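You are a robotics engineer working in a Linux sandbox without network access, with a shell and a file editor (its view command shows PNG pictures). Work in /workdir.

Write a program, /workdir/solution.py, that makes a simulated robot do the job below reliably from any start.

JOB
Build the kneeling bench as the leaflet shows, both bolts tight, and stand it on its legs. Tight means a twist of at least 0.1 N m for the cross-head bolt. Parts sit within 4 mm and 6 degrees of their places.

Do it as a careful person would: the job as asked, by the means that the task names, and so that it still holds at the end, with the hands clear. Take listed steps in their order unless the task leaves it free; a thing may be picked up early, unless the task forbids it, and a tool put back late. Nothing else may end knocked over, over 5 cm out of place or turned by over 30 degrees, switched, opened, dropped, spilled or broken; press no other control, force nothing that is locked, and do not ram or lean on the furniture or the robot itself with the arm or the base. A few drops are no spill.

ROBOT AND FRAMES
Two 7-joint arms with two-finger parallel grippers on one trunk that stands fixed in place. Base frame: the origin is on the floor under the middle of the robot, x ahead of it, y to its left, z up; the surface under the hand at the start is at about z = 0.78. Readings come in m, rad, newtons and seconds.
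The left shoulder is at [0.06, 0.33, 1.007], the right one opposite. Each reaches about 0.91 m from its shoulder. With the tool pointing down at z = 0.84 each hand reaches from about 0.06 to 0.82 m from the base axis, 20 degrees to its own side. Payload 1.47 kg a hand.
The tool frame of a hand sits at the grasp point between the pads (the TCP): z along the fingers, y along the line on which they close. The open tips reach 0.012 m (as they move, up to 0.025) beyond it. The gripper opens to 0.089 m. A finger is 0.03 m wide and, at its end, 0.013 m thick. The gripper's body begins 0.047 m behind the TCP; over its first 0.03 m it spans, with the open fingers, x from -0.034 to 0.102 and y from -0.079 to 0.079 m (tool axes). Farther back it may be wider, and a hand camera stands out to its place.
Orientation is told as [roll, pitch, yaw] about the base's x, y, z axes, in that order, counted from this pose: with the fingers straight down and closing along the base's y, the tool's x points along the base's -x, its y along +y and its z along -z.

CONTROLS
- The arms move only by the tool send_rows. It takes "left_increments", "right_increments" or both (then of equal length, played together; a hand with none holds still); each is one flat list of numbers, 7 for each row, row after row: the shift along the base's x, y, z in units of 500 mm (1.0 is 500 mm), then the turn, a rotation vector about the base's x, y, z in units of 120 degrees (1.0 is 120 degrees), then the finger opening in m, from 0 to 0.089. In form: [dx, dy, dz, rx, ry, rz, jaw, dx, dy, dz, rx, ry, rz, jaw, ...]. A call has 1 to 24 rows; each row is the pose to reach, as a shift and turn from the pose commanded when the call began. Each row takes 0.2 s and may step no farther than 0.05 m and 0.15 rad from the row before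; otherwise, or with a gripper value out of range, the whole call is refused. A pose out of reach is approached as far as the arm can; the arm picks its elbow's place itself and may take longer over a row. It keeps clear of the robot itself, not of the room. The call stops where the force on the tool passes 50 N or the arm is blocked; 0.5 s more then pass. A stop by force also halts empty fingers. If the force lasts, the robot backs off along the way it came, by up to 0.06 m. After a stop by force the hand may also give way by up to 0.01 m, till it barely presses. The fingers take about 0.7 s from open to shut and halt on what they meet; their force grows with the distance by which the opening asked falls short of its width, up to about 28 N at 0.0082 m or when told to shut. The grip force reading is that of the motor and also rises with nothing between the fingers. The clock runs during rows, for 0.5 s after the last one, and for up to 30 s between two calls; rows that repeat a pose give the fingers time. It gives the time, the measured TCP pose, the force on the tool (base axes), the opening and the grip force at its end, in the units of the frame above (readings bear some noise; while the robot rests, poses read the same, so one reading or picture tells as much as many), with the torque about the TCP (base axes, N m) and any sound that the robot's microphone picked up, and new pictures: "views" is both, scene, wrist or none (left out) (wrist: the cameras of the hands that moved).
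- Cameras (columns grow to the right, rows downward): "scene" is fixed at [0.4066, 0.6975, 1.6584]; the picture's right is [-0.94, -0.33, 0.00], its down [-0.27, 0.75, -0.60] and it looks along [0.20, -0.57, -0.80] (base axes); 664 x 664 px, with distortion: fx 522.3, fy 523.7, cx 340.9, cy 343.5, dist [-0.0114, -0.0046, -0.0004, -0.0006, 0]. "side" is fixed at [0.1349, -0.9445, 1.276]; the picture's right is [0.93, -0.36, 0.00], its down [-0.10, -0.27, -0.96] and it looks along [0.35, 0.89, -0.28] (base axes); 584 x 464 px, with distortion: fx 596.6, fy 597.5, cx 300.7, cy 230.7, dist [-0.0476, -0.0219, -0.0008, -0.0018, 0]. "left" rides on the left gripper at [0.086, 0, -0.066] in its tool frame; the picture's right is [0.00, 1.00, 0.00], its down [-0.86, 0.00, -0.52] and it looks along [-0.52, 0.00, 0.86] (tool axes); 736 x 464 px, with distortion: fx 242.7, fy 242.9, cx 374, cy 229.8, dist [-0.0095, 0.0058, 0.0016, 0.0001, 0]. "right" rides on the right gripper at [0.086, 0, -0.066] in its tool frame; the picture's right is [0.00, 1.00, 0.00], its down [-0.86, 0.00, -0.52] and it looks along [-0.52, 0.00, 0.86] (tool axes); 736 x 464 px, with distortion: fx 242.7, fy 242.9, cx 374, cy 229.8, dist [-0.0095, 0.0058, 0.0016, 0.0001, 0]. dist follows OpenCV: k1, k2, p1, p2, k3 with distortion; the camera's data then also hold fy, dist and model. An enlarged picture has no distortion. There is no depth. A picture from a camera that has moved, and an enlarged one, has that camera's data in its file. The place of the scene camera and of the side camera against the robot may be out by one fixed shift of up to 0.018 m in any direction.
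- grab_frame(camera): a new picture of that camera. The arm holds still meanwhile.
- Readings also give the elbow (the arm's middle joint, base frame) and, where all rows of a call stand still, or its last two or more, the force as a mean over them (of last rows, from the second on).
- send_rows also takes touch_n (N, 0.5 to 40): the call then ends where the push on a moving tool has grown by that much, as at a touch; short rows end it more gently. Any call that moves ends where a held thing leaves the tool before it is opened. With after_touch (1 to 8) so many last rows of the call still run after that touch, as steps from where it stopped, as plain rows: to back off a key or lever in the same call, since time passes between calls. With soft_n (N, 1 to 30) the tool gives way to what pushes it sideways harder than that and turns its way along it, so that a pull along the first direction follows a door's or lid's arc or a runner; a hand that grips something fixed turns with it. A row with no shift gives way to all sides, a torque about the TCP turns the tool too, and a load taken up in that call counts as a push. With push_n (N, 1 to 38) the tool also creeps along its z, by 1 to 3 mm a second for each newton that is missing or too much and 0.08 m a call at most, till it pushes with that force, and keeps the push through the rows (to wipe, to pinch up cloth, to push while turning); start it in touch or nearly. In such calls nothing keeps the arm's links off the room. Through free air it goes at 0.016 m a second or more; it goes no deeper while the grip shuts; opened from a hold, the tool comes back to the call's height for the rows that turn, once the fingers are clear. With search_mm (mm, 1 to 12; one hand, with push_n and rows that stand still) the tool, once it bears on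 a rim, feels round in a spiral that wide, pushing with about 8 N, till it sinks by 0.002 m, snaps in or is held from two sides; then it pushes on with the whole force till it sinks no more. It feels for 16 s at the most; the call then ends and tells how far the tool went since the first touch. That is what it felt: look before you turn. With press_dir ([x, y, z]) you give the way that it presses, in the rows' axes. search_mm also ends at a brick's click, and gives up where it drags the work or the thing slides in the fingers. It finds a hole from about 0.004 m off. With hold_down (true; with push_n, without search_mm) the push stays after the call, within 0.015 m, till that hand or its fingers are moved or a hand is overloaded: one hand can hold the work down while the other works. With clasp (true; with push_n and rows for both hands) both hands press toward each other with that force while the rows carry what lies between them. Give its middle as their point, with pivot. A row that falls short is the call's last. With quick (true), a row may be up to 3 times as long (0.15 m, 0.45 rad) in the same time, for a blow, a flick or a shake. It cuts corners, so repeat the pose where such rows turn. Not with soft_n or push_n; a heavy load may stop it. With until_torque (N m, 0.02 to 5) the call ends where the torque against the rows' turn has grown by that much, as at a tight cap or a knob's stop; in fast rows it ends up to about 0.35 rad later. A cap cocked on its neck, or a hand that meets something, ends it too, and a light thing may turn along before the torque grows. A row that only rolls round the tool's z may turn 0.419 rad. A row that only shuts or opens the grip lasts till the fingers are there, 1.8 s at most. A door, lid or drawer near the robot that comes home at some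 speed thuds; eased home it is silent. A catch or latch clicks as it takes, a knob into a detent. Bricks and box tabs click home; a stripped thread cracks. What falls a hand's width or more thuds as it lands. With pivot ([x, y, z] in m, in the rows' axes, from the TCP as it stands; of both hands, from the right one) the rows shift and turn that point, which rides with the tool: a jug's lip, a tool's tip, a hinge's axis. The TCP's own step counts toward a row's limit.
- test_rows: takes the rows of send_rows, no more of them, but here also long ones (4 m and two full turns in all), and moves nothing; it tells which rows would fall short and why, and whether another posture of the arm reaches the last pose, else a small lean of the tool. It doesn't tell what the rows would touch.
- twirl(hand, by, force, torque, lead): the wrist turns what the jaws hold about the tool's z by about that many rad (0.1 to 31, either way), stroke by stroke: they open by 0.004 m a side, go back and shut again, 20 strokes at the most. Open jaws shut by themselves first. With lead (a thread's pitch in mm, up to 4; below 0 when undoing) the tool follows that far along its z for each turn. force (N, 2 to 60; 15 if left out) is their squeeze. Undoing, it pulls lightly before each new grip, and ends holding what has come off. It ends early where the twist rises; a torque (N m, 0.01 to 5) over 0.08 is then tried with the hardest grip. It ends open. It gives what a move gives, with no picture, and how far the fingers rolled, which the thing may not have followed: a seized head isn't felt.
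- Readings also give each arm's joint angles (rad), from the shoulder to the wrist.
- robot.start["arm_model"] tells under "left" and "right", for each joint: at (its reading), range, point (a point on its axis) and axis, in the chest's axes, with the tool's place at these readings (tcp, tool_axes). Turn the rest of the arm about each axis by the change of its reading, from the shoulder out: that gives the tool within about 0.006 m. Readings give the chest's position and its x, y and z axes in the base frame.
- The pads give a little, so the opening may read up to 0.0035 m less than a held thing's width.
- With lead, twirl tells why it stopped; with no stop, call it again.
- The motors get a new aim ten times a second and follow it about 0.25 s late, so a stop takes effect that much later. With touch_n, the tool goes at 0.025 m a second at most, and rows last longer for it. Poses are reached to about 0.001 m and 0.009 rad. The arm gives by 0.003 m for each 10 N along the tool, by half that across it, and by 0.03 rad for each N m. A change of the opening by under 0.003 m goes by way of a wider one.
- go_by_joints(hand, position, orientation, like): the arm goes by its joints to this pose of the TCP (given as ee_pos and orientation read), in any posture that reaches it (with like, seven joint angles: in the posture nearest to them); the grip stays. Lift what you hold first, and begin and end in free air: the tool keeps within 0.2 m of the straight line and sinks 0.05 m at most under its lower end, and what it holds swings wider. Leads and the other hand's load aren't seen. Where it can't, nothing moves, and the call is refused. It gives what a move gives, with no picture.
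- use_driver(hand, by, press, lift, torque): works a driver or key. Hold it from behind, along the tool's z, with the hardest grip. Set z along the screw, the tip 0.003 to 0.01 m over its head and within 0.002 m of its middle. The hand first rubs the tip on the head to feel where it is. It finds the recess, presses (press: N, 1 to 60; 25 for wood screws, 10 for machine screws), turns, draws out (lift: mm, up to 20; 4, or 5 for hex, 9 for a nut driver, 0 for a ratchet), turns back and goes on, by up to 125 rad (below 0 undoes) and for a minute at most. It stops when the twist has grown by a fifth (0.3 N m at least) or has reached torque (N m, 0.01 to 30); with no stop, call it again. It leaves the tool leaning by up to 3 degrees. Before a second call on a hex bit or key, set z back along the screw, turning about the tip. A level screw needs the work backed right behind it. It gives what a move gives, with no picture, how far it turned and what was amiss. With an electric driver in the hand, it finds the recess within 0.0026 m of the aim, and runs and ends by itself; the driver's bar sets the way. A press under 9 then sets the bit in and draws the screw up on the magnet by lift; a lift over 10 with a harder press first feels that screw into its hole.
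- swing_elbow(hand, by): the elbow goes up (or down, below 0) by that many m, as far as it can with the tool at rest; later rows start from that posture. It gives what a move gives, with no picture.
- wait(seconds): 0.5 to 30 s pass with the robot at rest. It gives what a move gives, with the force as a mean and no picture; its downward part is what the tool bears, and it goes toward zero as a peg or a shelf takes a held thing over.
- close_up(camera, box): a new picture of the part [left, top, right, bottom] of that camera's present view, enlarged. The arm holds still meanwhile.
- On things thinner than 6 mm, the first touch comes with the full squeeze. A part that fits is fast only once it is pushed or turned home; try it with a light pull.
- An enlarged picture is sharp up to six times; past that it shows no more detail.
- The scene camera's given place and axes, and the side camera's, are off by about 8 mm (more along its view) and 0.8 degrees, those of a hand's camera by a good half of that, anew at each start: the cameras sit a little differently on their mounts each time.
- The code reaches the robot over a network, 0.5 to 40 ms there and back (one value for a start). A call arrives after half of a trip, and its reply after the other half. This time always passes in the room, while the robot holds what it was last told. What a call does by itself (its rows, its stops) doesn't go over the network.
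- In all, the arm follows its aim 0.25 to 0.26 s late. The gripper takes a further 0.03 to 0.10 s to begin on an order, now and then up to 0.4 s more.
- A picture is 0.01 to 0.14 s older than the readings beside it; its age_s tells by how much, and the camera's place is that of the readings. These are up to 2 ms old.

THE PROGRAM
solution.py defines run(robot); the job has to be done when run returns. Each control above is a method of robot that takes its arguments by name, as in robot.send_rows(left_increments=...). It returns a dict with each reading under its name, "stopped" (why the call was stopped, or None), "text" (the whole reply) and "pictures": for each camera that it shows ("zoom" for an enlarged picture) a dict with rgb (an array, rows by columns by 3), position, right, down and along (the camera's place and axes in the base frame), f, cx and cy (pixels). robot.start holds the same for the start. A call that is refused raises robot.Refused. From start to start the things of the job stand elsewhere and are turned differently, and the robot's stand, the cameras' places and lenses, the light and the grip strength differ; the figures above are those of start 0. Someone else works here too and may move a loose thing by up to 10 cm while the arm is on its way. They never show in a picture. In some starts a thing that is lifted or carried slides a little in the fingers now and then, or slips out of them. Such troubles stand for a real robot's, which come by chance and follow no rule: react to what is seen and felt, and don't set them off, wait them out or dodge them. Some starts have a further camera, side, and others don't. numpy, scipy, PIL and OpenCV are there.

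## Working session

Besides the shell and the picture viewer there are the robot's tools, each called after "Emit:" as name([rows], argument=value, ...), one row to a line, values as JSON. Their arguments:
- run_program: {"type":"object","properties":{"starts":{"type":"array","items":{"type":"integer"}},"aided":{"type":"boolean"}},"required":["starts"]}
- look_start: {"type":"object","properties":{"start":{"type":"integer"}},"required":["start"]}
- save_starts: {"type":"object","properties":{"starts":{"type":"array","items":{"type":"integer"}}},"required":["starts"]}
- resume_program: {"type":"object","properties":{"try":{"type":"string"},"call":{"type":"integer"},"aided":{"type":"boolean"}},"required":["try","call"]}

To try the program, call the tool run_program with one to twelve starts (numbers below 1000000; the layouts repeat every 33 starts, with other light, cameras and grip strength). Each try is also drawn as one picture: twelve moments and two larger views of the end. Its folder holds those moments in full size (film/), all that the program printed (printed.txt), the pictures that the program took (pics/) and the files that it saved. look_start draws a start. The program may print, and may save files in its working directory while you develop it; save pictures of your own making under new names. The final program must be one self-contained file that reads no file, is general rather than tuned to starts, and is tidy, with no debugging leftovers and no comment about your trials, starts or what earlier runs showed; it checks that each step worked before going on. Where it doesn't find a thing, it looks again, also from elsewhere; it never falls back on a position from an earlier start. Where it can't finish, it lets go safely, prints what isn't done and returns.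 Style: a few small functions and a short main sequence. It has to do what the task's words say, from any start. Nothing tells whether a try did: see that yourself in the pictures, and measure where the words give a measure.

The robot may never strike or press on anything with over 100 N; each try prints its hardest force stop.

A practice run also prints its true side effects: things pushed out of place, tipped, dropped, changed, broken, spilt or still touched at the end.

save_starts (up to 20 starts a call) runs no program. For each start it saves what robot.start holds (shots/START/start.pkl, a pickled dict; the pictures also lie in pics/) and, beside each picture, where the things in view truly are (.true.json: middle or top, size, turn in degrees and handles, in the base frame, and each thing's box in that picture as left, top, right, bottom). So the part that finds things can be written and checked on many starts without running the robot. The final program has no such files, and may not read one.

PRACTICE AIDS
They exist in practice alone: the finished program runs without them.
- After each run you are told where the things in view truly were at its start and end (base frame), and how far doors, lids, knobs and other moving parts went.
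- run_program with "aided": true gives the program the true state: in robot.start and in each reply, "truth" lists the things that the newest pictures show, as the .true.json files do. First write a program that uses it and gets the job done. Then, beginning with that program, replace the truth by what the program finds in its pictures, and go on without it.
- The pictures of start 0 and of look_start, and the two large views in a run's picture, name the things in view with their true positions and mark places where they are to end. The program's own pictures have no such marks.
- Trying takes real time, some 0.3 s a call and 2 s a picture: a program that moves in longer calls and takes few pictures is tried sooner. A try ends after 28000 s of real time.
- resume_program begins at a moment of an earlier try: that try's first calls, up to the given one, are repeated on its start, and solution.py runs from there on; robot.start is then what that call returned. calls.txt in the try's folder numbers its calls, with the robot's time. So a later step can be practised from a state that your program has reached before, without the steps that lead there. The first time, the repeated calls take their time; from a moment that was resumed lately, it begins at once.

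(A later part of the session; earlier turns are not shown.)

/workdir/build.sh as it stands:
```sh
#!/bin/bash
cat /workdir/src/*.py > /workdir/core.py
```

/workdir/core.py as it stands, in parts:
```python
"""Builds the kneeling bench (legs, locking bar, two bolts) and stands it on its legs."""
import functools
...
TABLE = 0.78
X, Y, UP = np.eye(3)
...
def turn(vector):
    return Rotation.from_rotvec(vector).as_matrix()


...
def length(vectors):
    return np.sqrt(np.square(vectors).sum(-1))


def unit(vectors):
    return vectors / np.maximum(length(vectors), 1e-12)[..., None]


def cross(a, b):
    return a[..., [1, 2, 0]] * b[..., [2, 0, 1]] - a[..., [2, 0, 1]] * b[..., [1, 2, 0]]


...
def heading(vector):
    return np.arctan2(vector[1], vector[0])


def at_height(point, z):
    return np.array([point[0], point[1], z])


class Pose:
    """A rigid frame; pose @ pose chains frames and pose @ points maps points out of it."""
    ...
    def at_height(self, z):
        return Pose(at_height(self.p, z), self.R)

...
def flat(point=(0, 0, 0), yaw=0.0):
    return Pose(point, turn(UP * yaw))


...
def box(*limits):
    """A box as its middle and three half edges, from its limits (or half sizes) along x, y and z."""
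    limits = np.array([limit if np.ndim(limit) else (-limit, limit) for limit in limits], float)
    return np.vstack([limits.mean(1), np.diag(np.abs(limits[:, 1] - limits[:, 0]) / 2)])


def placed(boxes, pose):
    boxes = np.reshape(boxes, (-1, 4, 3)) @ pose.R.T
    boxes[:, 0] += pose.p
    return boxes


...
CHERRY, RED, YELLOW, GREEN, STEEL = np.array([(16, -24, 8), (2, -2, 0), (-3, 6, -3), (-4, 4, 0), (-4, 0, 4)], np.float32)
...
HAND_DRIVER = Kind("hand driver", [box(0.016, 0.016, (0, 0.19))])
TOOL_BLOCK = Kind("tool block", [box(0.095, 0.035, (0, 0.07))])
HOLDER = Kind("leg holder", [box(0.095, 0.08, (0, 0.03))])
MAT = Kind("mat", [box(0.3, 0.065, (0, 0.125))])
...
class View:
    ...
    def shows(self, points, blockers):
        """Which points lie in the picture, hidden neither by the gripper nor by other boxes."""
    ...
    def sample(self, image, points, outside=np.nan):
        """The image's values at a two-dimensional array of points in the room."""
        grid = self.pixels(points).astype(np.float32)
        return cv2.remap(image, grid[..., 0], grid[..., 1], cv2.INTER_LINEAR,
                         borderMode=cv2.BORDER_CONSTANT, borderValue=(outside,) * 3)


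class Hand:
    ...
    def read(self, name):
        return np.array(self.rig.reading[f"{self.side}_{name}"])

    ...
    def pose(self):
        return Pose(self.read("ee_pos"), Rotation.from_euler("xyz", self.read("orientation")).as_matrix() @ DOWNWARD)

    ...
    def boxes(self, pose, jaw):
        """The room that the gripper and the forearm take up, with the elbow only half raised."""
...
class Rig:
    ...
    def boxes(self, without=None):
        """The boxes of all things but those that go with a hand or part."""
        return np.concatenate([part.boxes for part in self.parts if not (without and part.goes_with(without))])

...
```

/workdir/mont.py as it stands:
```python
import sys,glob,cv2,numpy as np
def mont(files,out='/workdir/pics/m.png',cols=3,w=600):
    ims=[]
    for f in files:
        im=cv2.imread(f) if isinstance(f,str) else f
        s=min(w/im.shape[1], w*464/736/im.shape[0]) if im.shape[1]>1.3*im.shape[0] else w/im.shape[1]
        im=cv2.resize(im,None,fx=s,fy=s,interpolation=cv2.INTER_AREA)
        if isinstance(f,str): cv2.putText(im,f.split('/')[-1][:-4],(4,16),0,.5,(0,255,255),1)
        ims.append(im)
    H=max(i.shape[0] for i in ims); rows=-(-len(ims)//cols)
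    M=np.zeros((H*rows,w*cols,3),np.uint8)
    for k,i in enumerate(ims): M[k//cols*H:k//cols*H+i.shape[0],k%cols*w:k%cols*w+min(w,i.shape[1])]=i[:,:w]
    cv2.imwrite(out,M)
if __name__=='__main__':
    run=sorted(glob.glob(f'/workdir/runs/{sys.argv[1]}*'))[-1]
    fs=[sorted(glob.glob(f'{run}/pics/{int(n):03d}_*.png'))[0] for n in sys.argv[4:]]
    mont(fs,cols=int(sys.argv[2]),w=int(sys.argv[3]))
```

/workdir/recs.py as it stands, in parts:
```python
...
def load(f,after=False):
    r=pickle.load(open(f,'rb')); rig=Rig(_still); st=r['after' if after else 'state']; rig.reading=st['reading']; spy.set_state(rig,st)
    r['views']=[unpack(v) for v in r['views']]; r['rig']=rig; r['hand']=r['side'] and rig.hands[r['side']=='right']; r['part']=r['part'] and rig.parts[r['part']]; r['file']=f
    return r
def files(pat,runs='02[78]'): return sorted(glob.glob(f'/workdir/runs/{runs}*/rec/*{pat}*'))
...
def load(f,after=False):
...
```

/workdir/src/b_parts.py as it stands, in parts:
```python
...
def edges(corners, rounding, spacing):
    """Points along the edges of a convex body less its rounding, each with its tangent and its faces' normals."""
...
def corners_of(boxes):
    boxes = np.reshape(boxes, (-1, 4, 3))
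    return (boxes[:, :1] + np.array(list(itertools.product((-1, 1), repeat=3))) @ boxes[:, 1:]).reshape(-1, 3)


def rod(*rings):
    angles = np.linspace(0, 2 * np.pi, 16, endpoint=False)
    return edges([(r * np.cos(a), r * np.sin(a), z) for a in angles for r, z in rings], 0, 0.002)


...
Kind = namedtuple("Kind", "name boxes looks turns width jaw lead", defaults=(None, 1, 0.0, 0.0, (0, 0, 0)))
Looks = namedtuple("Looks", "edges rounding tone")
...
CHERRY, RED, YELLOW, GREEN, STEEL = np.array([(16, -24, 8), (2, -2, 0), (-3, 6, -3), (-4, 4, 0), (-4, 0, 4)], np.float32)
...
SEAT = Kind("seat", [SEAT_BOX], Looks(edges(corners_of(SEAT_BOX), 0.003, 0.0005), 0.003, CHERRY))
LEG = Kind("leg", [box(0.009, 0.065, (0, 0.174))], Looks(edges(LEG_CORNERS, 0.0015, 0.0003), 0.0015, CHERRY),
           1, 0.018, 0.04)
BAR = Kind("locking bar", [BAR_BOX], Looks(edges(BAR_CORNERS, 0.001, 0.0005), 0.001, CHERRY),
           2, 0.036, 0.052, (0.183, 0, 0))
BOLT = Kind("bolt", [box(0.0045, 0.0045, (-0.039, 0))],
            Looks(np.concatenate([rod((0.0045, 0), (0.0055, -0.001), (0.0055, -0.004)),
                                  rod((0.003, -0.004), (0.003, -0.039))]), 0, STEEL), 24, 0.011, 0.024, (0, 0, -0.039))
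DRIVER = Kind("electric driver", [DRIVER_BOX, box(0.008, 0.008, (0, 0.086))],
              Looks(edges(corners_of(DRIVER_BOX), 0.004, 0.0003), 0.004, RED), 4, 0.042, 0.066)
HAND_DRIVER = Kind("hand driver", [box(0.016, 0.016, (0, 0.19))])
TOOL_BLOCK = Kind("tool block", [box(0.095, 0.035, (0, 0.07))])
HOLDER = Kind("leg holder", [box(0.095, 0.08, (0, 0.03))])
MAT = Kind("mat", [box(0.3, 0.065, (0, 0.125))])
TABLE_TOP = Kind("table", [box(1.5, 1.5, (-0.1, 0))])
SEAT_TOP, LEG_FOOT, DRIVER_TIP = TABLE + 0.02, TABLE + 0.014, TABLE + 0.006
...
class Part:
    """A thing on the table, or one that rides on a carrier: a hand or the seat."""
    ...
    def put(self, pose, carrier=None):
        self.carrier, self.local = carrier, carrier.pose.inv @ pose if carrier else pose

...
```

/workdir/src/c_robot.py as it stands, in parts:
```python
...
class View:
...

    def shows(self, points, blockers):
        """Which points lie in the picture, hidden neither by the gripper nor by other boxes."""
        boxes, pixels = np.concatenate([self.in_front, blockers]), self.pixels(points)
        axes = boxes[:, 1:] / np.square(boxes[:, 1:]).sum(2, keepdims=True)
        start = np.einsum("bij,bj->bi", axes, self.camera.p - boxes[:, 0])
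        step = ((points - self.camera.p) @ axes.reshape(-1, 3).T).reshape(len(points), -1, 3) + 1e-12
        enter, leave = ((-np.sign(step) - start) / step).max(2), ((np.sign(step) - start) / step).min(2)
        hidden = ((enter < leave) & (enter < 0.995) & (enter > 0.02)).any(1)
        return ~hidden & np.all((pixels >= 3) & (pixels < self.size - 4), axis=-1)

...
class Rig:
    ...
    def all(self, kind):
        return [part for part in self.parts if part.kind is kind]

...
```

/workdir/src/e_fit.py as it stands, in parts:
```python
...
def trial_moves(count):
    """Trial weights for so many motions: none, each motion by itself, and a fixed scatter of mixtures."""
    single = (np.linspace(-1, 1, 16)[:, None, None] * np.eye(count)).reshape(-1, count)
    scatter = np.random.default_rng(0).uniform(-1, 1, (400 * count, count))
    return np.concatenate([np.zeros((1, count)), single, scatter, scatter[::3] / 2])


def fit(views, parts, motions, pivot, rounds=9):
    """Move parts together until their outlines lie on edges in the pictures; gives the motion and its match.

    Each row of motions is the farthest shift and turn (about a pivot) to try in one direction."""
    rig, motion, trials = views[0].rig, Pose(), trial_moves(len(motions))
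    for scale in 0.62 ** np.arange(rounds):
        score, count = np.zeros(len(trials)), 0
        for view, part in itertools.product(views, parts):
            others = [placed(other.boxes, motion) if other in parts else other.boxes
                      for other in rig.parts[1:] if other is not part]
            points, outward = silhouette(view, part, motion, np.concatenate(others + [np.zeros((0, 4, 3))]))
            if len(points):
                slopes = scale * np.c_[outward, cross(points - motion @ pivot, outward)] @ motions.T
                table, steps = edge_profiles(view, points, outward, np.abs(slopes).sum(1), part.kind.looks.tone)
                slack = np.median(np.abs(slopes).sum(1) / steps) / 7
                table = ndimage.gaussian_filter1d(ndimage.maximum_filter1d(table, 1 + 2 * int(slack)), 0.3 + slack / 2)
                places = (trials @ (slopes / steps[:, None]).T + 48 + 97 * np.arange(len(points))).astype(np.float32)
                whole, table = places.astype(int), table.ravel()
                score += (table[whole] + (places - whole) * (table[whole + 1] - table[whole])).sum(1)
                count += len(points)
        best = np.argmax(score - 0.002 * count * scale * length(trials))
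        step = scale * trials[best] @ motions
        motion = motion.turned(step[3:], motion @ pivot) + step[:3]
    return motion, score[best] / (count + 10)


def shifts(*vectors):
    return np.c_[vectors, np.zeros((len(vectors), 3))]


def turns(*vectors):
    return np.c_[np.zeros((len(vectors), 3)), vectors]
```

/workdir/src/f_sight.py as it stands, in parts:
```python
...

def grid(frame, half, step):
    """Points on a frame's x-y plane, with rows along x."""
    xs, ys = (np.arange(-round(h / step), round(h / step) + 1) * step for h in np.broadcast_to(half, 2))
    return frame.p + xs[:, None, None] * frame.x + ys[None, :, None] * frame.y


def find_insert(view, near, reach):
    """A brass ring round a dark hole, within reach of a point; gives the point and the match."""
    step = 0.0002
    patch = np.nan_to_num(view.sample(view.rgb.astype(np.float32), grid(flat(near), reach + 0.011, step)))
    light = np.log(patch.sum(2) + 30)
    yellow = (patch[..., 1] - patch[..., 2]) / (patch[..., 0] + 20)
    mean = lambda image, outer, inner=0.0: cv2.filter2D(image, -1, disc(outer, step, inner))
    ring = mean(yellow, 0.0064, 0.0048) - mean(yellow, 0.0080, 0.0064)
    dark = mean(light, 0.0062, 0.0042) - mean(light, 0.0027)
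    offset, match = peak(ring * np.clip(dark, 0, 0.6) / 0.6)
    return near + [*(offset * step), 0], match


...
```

View /workdir/pics/m.png

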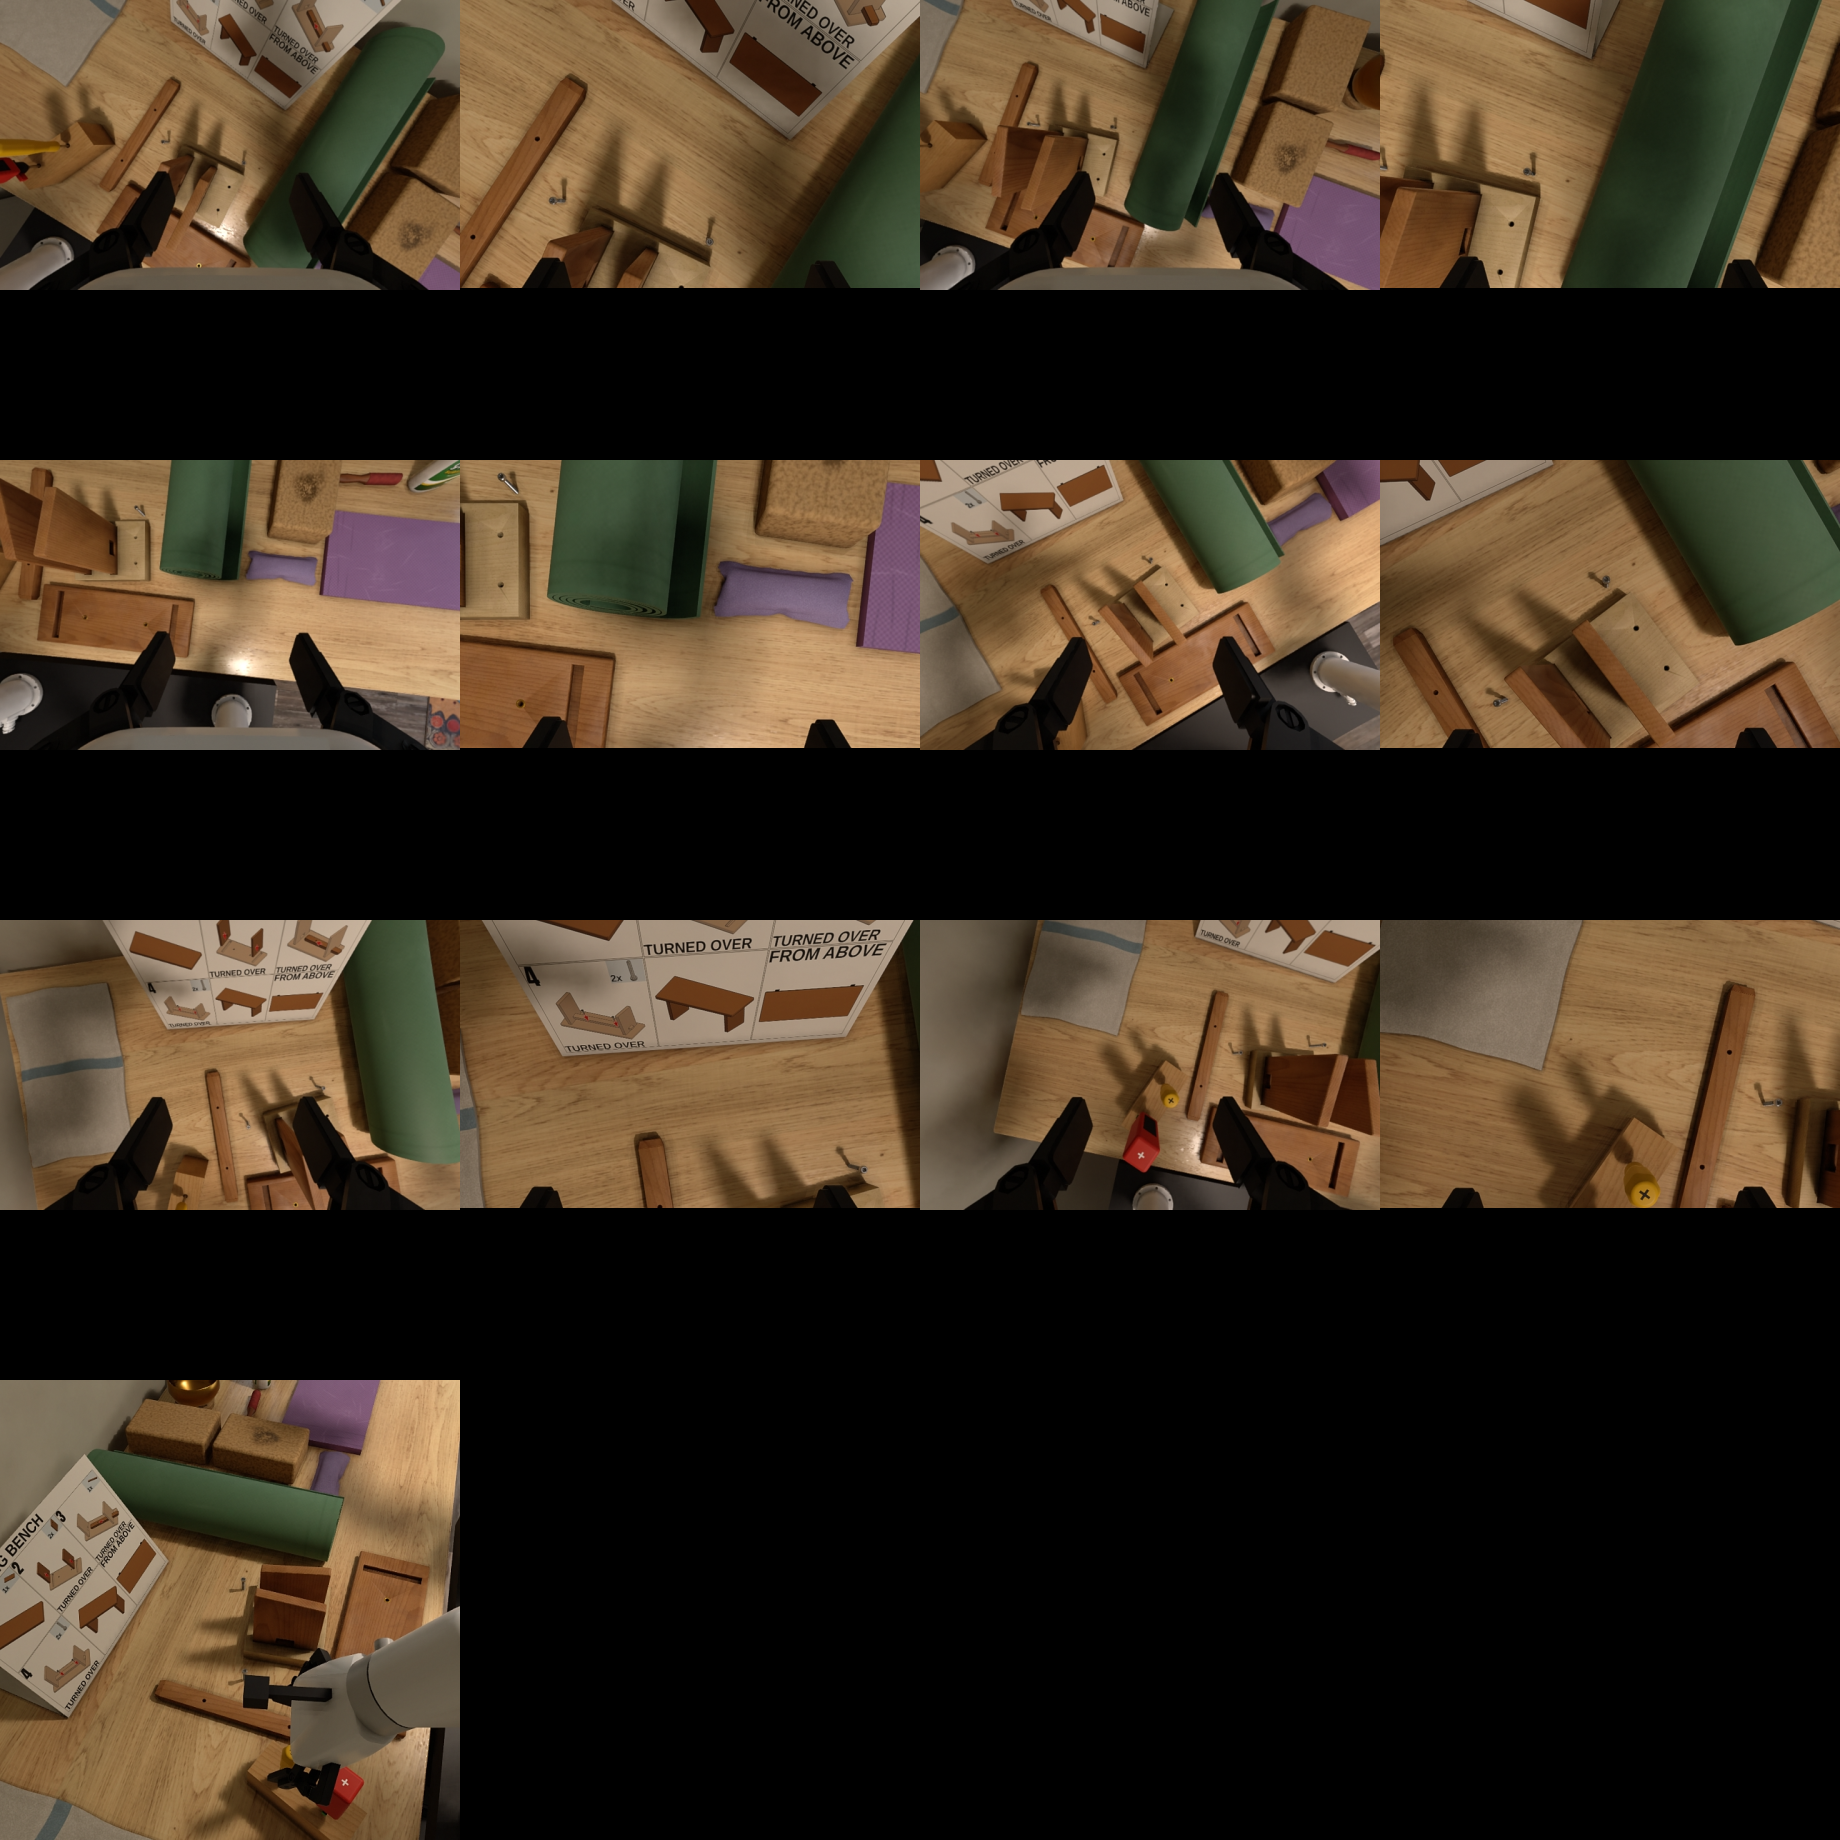

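```bash
cd /workdir && cp -r src old/src_v1 && python - <<'E'
import re
s=open('src/e_fit.py').read()
s=s.replace('def fit(views, parts, motions, pivot, rounds=9):','def fit(rig, views, parts, motions, pivot, rounds=9):')
s=s.replace('    rig, motion, trials = views[0].rig, Pose(), trial_moves(len(motions))','    motion, trials = Pose(), trial_moves(len(motions))')
s+='''

def level_motions(reach, spin):
    return np.r_[shifts(X * reach, Y * reach), turns(UP * spin)]


def grid(frame, half, step):
    """Points on a frame's x-y plane, with rows along x."""
    xs, ys = (np.arange(-round(h / step), round(h / step) + 1) * step for h in np.broadcast_to(half, 2))
    return frame.p + xs[:, None, None] * frame.x + ys[None, :, None] * frame.y


def edge_field(views, points, tone, blockers):
    """The edges that the views show on a level grid, as complex numbers: the tone's fall and the contrast's axis."""
    field, seen = np.zeros((2, *points.shape[:2]), np.complex64), 1
    for view in views:
        colours = view.sample(view.colours, points)
        colours[~view.shows(points.reshape(-1, 3), blockers).reshape(points.shape[:2])] = np.nan
        falls = np.gradient(cv2.GaussianBlur(colours, (5, 5), 0.9), axis=(0, 1))
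        fall = -3 * np.nan_to_num(falls[0] + 1j * falls[1])
        toned, contrast = fall @ tone, np.square(fall / 0.2).sum(2)
        field += [0.6 * toned / (1 + np.abs(toned)), 0.4 * contrast / (1 + np.abs(contrast))]
        seen = seen + ~np.isnan(colours[..., 0])
    return field / seen


def top_rim(part):
    """The height of the rim of a part's top face, and as complex numbers its points and their ways outward."""
    points, tangents, *faces = placed(part.kind.looks.edges, part.pose).transpose(1, 0, 2)
    keep = (faces[0][:, 2] > 0.8) != (faces[1][:, 2] > 0.8)
    outward = unit(cross(tangents, UP))
    outward *= np.sign((outward * (faces[0] + faces[1])).sum(1))[:, None]
    places = points + part.kind.looks.rounding * outward - part.pose.p
    return points[keep, 2].mean(), places[keep] @ [1, 1j, 0], outward[keep] @ [1, 1j, 0]


def guesses(rig, views, part, area, half, count):
    """The likeliest poses for a part, shifted and turned about the vertical within an area."""
    height, rim, outward = top_rim(part)
    step = np.clip(np.abs(rim).max() / 6, 0.0015, 0.004)
    pad = int(np.abs(rim).max() / step) + 2
    points = grid(area.at_height(height), np.add(half, pad * step), step)
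    field = edge_field(views, points, part.kind.looks.tone, rig.boxes(part)[1:])
    field = cv2.GaussianBlur(np.dstack([*field.real, *field.imag]), (0, 0), 0.8)
    points, best, best_yaw = points[pad:-pad, pad:-pad], -1.0, 0.0
    for yaw in np.arange(0, np.pi, 1.5 / pad):
        score, spin = 0, np.exp(1j * (yaw - heading(area.x)))
        for place, way in zip(np.round(rim * spin / step) + pad * (1 + 1j), outward * spin):
            weights = np.float32([way.real, (way * way).real, way.imag, (way * way).imag])
            score = score + field[int(place.real):, int(place.imag):][:len(points), :points.shape[1]] @ weights
        best, best_yaw = np.maximum(best, score), np.where(score > best, yaw, best_yaw)
    peaks = np.argwhere(best == ndimage.maximum_filter(best, 7))
    peaks = sorted(map(tuple, peaks), key=lambda peak: -best[peak])[:count]
    return [Pose(at_height(points[peak], part.pose.p[2]), turn(UP * best_yaw[peak]) @ part.pose.R) for peak in peaks], [best[p]/len(rim) for p in peaks]
'''
open('src/e_fit.py','w').write(s)
s=open('src/f_sight.py').read()
a=s.index('def grid('); b=s.index('def find_insert')
open('src/f_sight.py','w').write(s[:a]+s[b:])
s=open('src/b_parts.py').read()
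s=s.replace('''HAND_DRIVER = Kind("hand driver", [box(0.016, 0.016, (0, 0.19))])''','''HAND_DRIVER = Kind("hand driver", [box(0.016, 0.016, (0, 0.19))], Looks(rod((0.014, 0.12), (0.014, 0.186)), 0, YELLOW), 24)''')
s=s.replace('''MAT = Kind("mat", [box(0.3, 0.065, (0, 0.125))])''','''MAT = Kind("mat", [box(0.305, 0.065, (0, 0.125))],
           Looks(edges(corners_of(box(0.305, 0.06, (0.045, 0.075))), 0, 0.002), 0, GREEN), 2)''')
open('src/b_parts.py','w').write(s)
E
./build.sh; cat > t_find.py <<'E'
from recs import *
import sys,time
from fake import from_truth
REST={'seat':(SEAT,SEAT_TOP),'leg':(LEG,LEG_FOOT),'bar':(BAR,TABLE+.009),'driver':(DRIVER,DRIVER_TIP),'hd':(HAND_DRIVER,DRIVER_TIP),'bolt':(BOLT,TABLE+.039),'mat':(MAT,TABLE)}
for f in files('survey'):
    r=load(f); rig=r['rig']; views=r['views'][:12:2] if sys.argv[1]!='bolt' else r['views'][:12]; K,z=REST[sys.argv[1]]
    T=[p for p in rig.parts if p.kind is K]; rig.parts=[p for p in rig.parts if p.kind is not K and (K is BOLT or p.kind in (TABLE_TOP,SEAT))]
    t=time.time(); part=Part(K,flat(UP*z)); area=rig.front@Pose([0,-.2,0])
    G,S=guesses(rig,views,part,area,(.5,.32),4); t1=time.time()-t; out=[]
    for g,s in zip(G,S):
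        part.put(g); m,q=fit(rig,views,[part],level_motions(.008,.06),g.p,5); p=(m@g).p
        d=min([length(p-x.pose.p) for x in T] or [0])
        out.append('%.2f q%.2f d%.0f'%(s,q,d*1000) if T else '%.2f q%.2f %s'%(s,q,(rig.front.inv@p)[:2]))
    print(f.split('/')[3][4:],' | '.join(out),'%.1f %.1fs'%(t1,time.time()-t))
E
for k in seat leg; do python t_find.py $k > /tmp/$k.txt 2>&1 & done; wait; cat /tmp/seat.txt /tmp/leg.txt
```

```text
start10 0.34 q0.57 d3 | 0.21 q0.33 d40 | 0.18 q0.32 d42 | 0.18 q0.25 d312 7.6 8.9s
start2 0.33 q0.49 d5 | 0.23 q0.34 d38 | 0.23 q0.34 d39 | 0.17 q0.30 d69 7.1 8.0s
start3 0.32 q0.51 d5 | 0.22 q0.36 d45 | 0.20 q0.30 d39 | 0.16 q0.33 d586 7.1 8.1s
start6 0.35 q0.56 d2 | 0.25 q0.37 d42 | 0.21 q0.35 d42 | 0.21 q0.35 d605 6.3 7.2s
start0 0.37 q0.61 d4 | 0.24 q0.38 d38 | 0.21 q0.36 d43 | 0.20 q0.35 d136 6.2 7.0s
start1 0.38 q0.63 d2 | 0.28 q0.49 d42 | 0.27 q0.42 d40 | 0.22 q0.37 d133 5.1 5.8s
start11 0.37 q0.52 d0 | 0.27 q0.35 d39 | 0.26 q0.35 d42 | 0.22 q0.33 d73 4.6 5.4s
start4 0.38 q0.59 d3 | 0.25 q0.37 d39 | 0.24 q0.38 d42 | 0.23 q0.32 d609 5.0 5.8s
start5 0.34 q0.53 d3 | 0.23 q0.37 d43 | 0.22 q0.35 d42 | 0.18 q0.34 d62 4.8 5.6s
start7 0.35 q0.57 d3 | 0.24 q0.38 d40 | 0.21 q0.32 d600 | 0.21 q0.36 d41 4.5 5.1s
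start8 0.32 q0.52 d3 | 0.21 q0.34 d38 | 0.18 q0.32 d51 | 0.17 q0.21 d303 3.9 4.5s
start9 0.35 q0.45 d4 | 0.25 q0.34 d44 | 0.24 q0.35 d39 | 0.19 q0.28 d627 3.9 4.5s
start10 0.28 q0.27 d435 | 0.26 q0.22 d380 | 0.23 q0.23 d382 | 0.21 q0.20 d263 2.9 3.6s
start2 0.28 q0.26 d407 | 0.25 q0.21 d352 | 0.23 q0.25 d358 | 0.22 q0.13 d406 2.4 3.3s
start3 0.25 q0.25 d472 | 0.24 q0.19 d616 | 0.22 q0.15 d594 | 0.20 q0.15 d532 2.7 3.7s
start6 0.27 q0.13 d343 | 0.26 q0.14 d359 | 0.25 q0.16 d596 | 0.24 q0.20 d394 2.6 3.4s
start0 0.27 q0.26 d383 | 0.27 q0.18 d521 | 0.24 q0.18 d472 | 0.24 q0.19 d314 2.2 3.1s
start1 0.25 q0.28 d423 | 0.22 q0.25 d265 | 0.21 q0.24 d308 | 0.21 q0.17 d567 2.2 2.9s
start11 0.31 q0.20 d430 | 0.24 q0.19 d529 | 0.22 q0.40 d2 | 0.22 q0.15 d528 2.2 2.8s
start4 0.25 q0.23 d439 | 0.25 q0.16 d585 | 0.21 q0.15 d570 | 0.21 q0.15 d356 2.2 3.0s
start5 0.29 q0.26 d436 | 0.24 q0.16 d369 | 0.22 q0.22 d497 | 0.21 q0.22 d378 2.0 2.6s
start7 0.24 q0.16 d630 | 0.24 q0.22 d508 | 0.23 q0.22 d176 | 0.22 q0.17 d629 1.9 2.6s
start8 0.27 q0.26 d366 | 0.24 q0.24 d311 | 0.22 q0.45 d1 | 0.22 q0.13 d382 2.3 3.2s
start9 0.27 q0.23 d437 | 0.24 q0.19 d383 | 0.22 q0.12 d322 | 0.22 q0.12 d333 2.1 2.8s
```

```bash
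cd /workdir && cat > t_slice.py <<'E'
from recs import *
from mont import mont
ims=[]
for f in files('survey')[0:12:4]:
    r=load(f); rig=r['rig']; views=r['views'][:12:2]; area=rig.front@Pose([0,-.2,0])
    for z in (.798,.94):
        P=grid(area.at_height(z),(.5,.32),.003); T=[]
        for v in views:
            c=v.sample(v.colours,P); c[~v.shows(P.reshape(-1,3),np.zeros((0,4,3))).reshape(P.shape[:2])]=np.nan
            base=np.nanmedian((c-c.mean(2,keepdims=True)).reshape(-1,3),0) if z<.8 else v.base; v.base=base
            c=c-c.mean(2,keepdims=True)-base
            a=c[...,0]-c[...,1]; b=c[...,1]-c[...,2]
            T.append(np.clip((a-.5*b)/.12,-1,1)*(np.abs(b)<.35)-(np.abs(b)>=.35)*1.)
        T=np.array(T); n=(~np.isnan(T)).sum(0)
        m=np.where(n>0,np.nanmin(T,0),-1)
        ims.append(cv2.cvtColor(np.uint8(np.clip(m*200+50,0,255)).T[:,::-1].copy(),cv2.COLOR_GRAY2BGR))
mont(ims,cols=2,w=420)
E
python t_slice.py 2>&1 | grep -v -i warn
```

```text
  m=np.where(n>0,np.nanmin(T,0),-1)
```

View /workdir/pics/m.png

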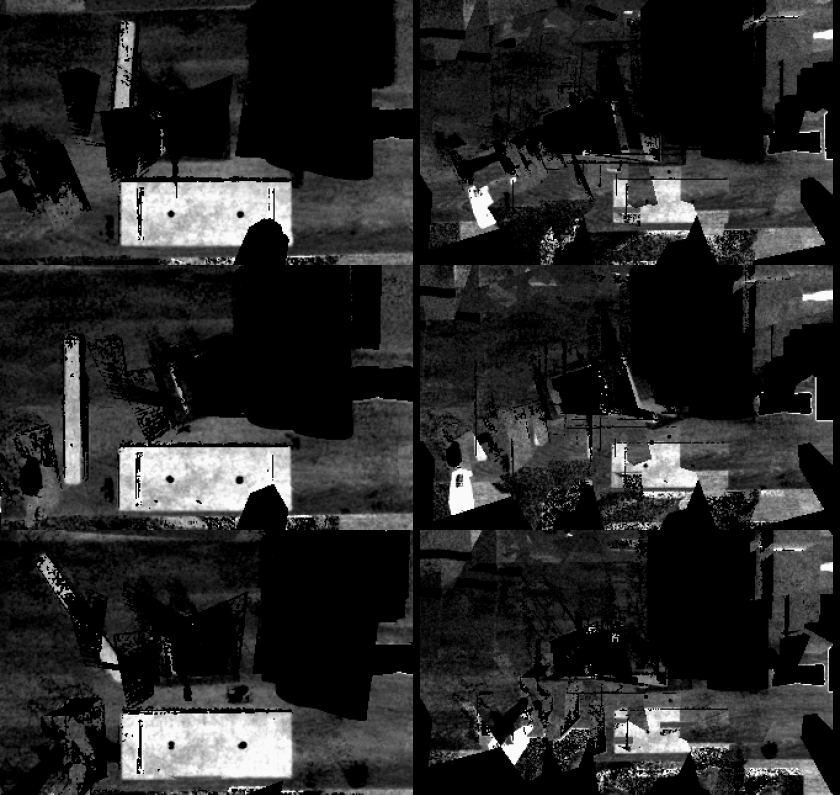

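```bash
cd /workdir && cat > t_col.py <<'E'
from recs import *
im=np.full((600,800,3),255,np.uint8)
cols={'leg':(0,0,255),'seat':(255,0,0),'locking bar':(255,0,255),'table':(0,160,0),'leg holder':(0,200,200),'tool block':(128,128,128)}
rng=np.random.default_rng(0); S={}
for f in files('survey'):
    r=load(f); rig=r['rig']
    for v in r['views'][:12:2]:
        P=(rig.front@np.c_[rng.uniform(-.15,.35,300),rng.uniform(-.4,.08,300),np.full(300,-.02)]); P=P[v.shows(P,rig.boxes()[1:])]
        if len(P)<20: continue
        C=v.sample(v.colours,P[None])[0]; base=np.nanmedian(C-C.mean(1,keepdims=True),0); L=np.nanmedian(C.mean(1))
        D={'table':C[:30]}
        for p in rig.parts[1:]:
            if p.kind.name in cols:
                b=p.boxes[0]; P=b[0]+(rng.uniform(-.6,.6,(30,3))*([0,1,1] if p.kind is LEG else [1,1,0])+([0,0,0] if p.kind is LEG else [0,0,1]))@b[1:]; P=P[v.shows(P,rig.boxes(p)[1:])]
                if len(P): D[p.kind.name]=v.sample(v.colours,P[None])[0]
        for k,C in D.items():
            c=C-base; a=c[:,0]-c[:,1]; b=c[:,1]-c[:,2]; S.setdefault(k,[]).append(np.c_[a,b,C.mean(1)-L])
            for x,y in zip(a,b): cv2.circle(im,(int(300+y*500),int(480-x*600)),1,cols[k],-1)
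for t in np.arange(-.4,1,.2): cv2.putText(im,'%.1f'%t,(int(300+t*500),595),0,.4,(0,0,0)); cv2.putText(im,'%.1f'%t,(0,int(480-t*600)),0,.4,(0,0,0))
cv2.imwrite('pics/m.png',im)
for k in S: s=np.concatenate(S[k]); print(k,np.percentile(s,[5,50,95],axis=0).T.round(2).tolist(), np.percentile(s[:,0]-.5*s[:,1],[5,25,50,75,95]).round(2))
E
python t_col.py
```

```text
table [[-0.38, 0.0, 0.13], [-0.1, 0.0, 0.3], [-1.14, -0.0, 0.24]] [-0.43 -0.01 -0.    0.01  0.04]
seat [[0.08, 0.16, 0.3], [-0.07, 0.09, 0.28], [-0.83, -0.25, -0.02]] [0.08 0.1  0.12 0.13 0.17]
tool block [[0.07, 0.12, 0.29], [0.09, 0.21, 0.43], [-1.17, -0.37, -0.11]] [-0.01  0.01  0.02  0.03  0.09]
locking bar [[0.14, 0.19, 0.24], [0.08, 0.21, 0.31], [-0.72, -0.41, -0.24]] [0.06 0.08 0.09 0.1  0.12]
leg [[0.12, 0.38, 0.56], [-0.01, 0.39, 0.57], [-1.5, -1.11, -0.19]] [0.08 0.13 0.17 0.23 0.37]
leg holder [[-0.05, -0.02, 0.28], [-0.07, -0.01, 0.3], [-1.62, -0.14, 0.11]] [-0.04 -0.02 -0.02  0.    0.15]
```

View /workdir/pics/m.png

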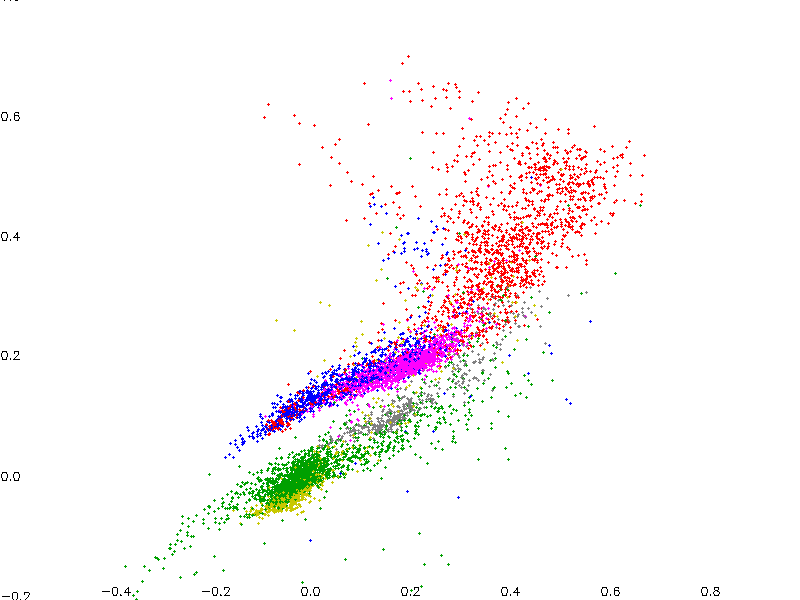

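```bash
cd /workdir && python - <<'E'
s=open('src/c_robot.py').read()
s=s.replace('''    def shows(self, points, blockers):''','''    def table_tone(self, tone):
        """A tone's value on the table, which is the least red of the woods in the picture."""
        colours = self.colours[::4, ::4].reshape(-1, 3)
        steps = -np.diff(colours)
        wood = colours[np.all((steps > 0.15) & (steps < 0.9), axis=1)] if steps.max() > 0.15 else colours
        return np.median(wood[wood @ CHERRY <= np.median(wood @ CHERRY)] @ tone)

    def shows(self, points, blockers):''')
open('src/c_robot.py','w').write(s)
s=open('src/e_fit.py').read()
a=s.index('def edge_field'); b=s.index('def top_rim')
s=s[:a]+'''def edge_field(views, points, tone, blockers):
    """What the views show on a level grid: the tone, its fall and the contrast's axis (as complex numbers)."""
    field, seen = np.zeros((3, *points.shape[:2]), np.complex64), 1
    for view in views:
        colours = view.sample(view.colours, points)
        colours[~view.shows(points.reshape(-1, 3), blockers).reshape(points.shape[:2])] = np.nan
        falls = np.gradient(cv2.GaussianBlur(colours, (5, 5), 0.9), axis=(0, 1))
        fall = -3 * np.nan_to_num(falls[0] + 1j * falls[1])
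        toned, contrast = fall @ tone, np.square(fall / 0.2).sum(2)
        excess = np.nan_to_num(colours @ tone - view.table_tone(tone))
        field += [np.clip(np.minimum(excess - 0.5, 8 - excess), 0, 1),
                  0.6 * toned / (1 + np.abs(toned)), 0.4 * contrast / (1 + np.abs(contrast))]
        seen = seen + ~np.isnan(colours[..., 0])
    return field / seen


'''+s[b:]
a=s.index('def guesses')
s=s[:a]+'''def guesses(rig, views, part, area, half, count):
    """The likeliest poses for a part, shifted and turned about the vertical within an area."""
    height, rim, outward = top_rim(part)
    step = np.clip(np.abs(rim).max() / 6, 0.0015, 0.004)
    pad = int(np.abs(rim).max() / step) + 2
    points = grid(area.at_height(height), np.add(half, pad * step), step)
    field = edge_field(views, points, part.kind.looks.tone, rig.boxes(part)[1:])
    field = ndimage.gaussian_filter(np.array([field[0].real, *field[1:].real, *field[1:].imag]), (0, 0.8, 0.8))
    points, best, best_yaw = points[pad:-pad, pad:-pad], -1.0, 0.0

    def shifted(layers, place):
        i, j = (pad + round(value / step) for value in (place.real, place.imag))
        return layers[..., i:i + points.shape[0], j:j + points.shape[1]]

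    for yaw in np.arange(0, np.pi, 1.5 / pad) if part.kind is not BOLT else [0]:
        spin, score = np.exp(1j * (yaw - heading(area.x))), 0
        for way in np.unique(np.round(outward, 1)):
            ways = np.array([way * spin, (way * spin) ** 2])
            response = np.tensordot(np.float32([*ways.real, *ways.imag]), field[1:], 1)
            score = score + sum(shifted(response, place * spin) for place in rim[np.round(outward, 1) == way])
        score *= np.mean([shifted(field[0], 0.6 * place * spin) for place in rim[::5]], axis=0) ** 2
        best, best_yaw = np.maximum(best, score), np.where(score > best, yaw, best_yaw)
    peaks = np.argwhere(best == ndimage.maximum_filter(best, 7))
    peaks = sorted(map(tuple, peaks), key=lambda peak: -best[peak])[:count]
    return [Pose(at_height(points[peak], part.pose.p[2]), turn(UP * best_yaw[peak]) @ part.pose.R) for peak in peaks], [best[p]/len(rim) for p in peaks]
'''
open('src/e_fit.py','w').write(s)
E
./build.sh; export OMP_NUM_THREADS=1 OPENBLAS_NUM_THREADS=1; for k in bar leg; do python t_find.py $k > /tmp/$k.txt 2>&1 & done; wait; cat /tmp/bar.txt /tmp/leg.txt
```

```text
start10 0.17 q0.50 d2 | 0.10 q0.33 d29 | 0.10 q0.35 d47 | 0.06 q0.32 d92 3.7 5.0s
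start2 0.22 q0.46 d6 | 0.04 q0.30 d731 | 0.04 q0.32 d722 | 0.03 q0.22 d759 3.9 4.8s
start3 0.14 q0.48 d4 | 0.10 q0.34 d26 | 0.07 q0.30 d53 | 0.06 q0.28 d80 3.9 5.2s
start6 0.21 q0.51 d1 | 0.12 q0.39 d717 | 0.08 q0.34 d704 | 0.06 q0.34 d697 4.0 5.3s
start0 0.20 q0.57 d4 | 0.10 q0.37 d785 | 0.07 q0.32 d769 | 0.06 q0.35 d759 4.0 5.2s
start1 0.19 q0.52 d1 | 0.11 q0.35 d47 | 0.10 q0.40 d713 | 0.09 q0.33 d724 4.0 5.1s
start11 0.18 q0.42 d2 | 0.11 q0.26 d43 | 0.10 q0.37 d736 | 0.05 q0.22 d111 4.0 5.1s
start4 0.22 q0.53 d2 | 0.13 q0.37 d729 | 0.12 q0.31 d34 | 0.10 q0.29 d719 3.3 4.3s
start5 0.20 q0.51 d1 | 0.06 q0.33 d771 | 0.05 q0.35 d132 | 0.05 q0.32 d779 3.4 4.2s
start7 0.18 q0.47 d2 | 0.12 q0.38 d715 | 0.08 q0.35 d695 | 0.05 q0.25 d66 3.3 4.3s
start8 0.20 q0.47 d3 | 0.04 q0.30 d120 | 0.03 q0.19 d781 | 0.03 q0.15 d766 3.2 4.0s
start9 0.15 q0.46 d4 | 0.12 q0.32 d35 | 0.04 q0.21 d380 | 0.04 q0.23 d405 3.2 4.2s
start10 0.13 q0.43 d1 | 0.07 q0.35 d1 | 0.06 q0.27 d436 | 0.03 q0.19 d56 1.8 2.8s
start2 0.12 q0.36 d2 | 0.08 q0.26 d407 | 0.07 q0.18 d81 | 0.06 q0.29 d5 1.7 2.8s
start3 0.10 q0.40 d2 | 0.08 q0.25 d472 | 0.06 q0.28 d29 | 0.06 q0.31 d5 1.6 2.6s
start6 0.13 q0.44 d1 | 0.08 q0.31 d5 | 0.08 q0.35 d1 | 0.07 q0.27 d470 1.6 2.7s
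start0 0.13 q0.46 d2 | 0.08 q0.38 d2 | 0.08 q0.27 d386 | 0.05 q0.20 d84 1.6 2.7s
start1 0.09 q0.50 d1 | 0.06 q0.33 d12 | 0.05 q0.25 d142 | 0.04 q0.26 d196 1.7 2.5s
start11 0.13 q0.44 d1 | 0.10 q0.40 d2 | 0.08 q0.20 d430 | 0.05 q0.17 d528 1.8 2.8s
start4 0.10 q0.41 d1 | 0.08 q0.29 d6 | 0.08 q0.12 d348 | 0.08 q0.34 d6 1.8 3.1s
start5 0.13 q0.45 d1 | 0.05 q0.26 d436 | 0.05 q0.33 d2 | 0.05 q0.31 d9 1.9 3.0s
start7 0.13 q0.37 d1 | 0.11 q0.36 d3 | 0.05 q0.27 d508 | 0.04 q0.27 d226 1.8 2.7s
start8 0.13 q0.45 d1 | 0.09 q0.38 d1 | 0.07 q0.26 d366 | 0.04 q0.19 d58 2.0 3.0s
start9 0.13 q0.40 d2 | 0.06 q0.23 d438 | 0.05 q0.23 d6 | 0.04 q0.21 d65 1.8 2.8s
```

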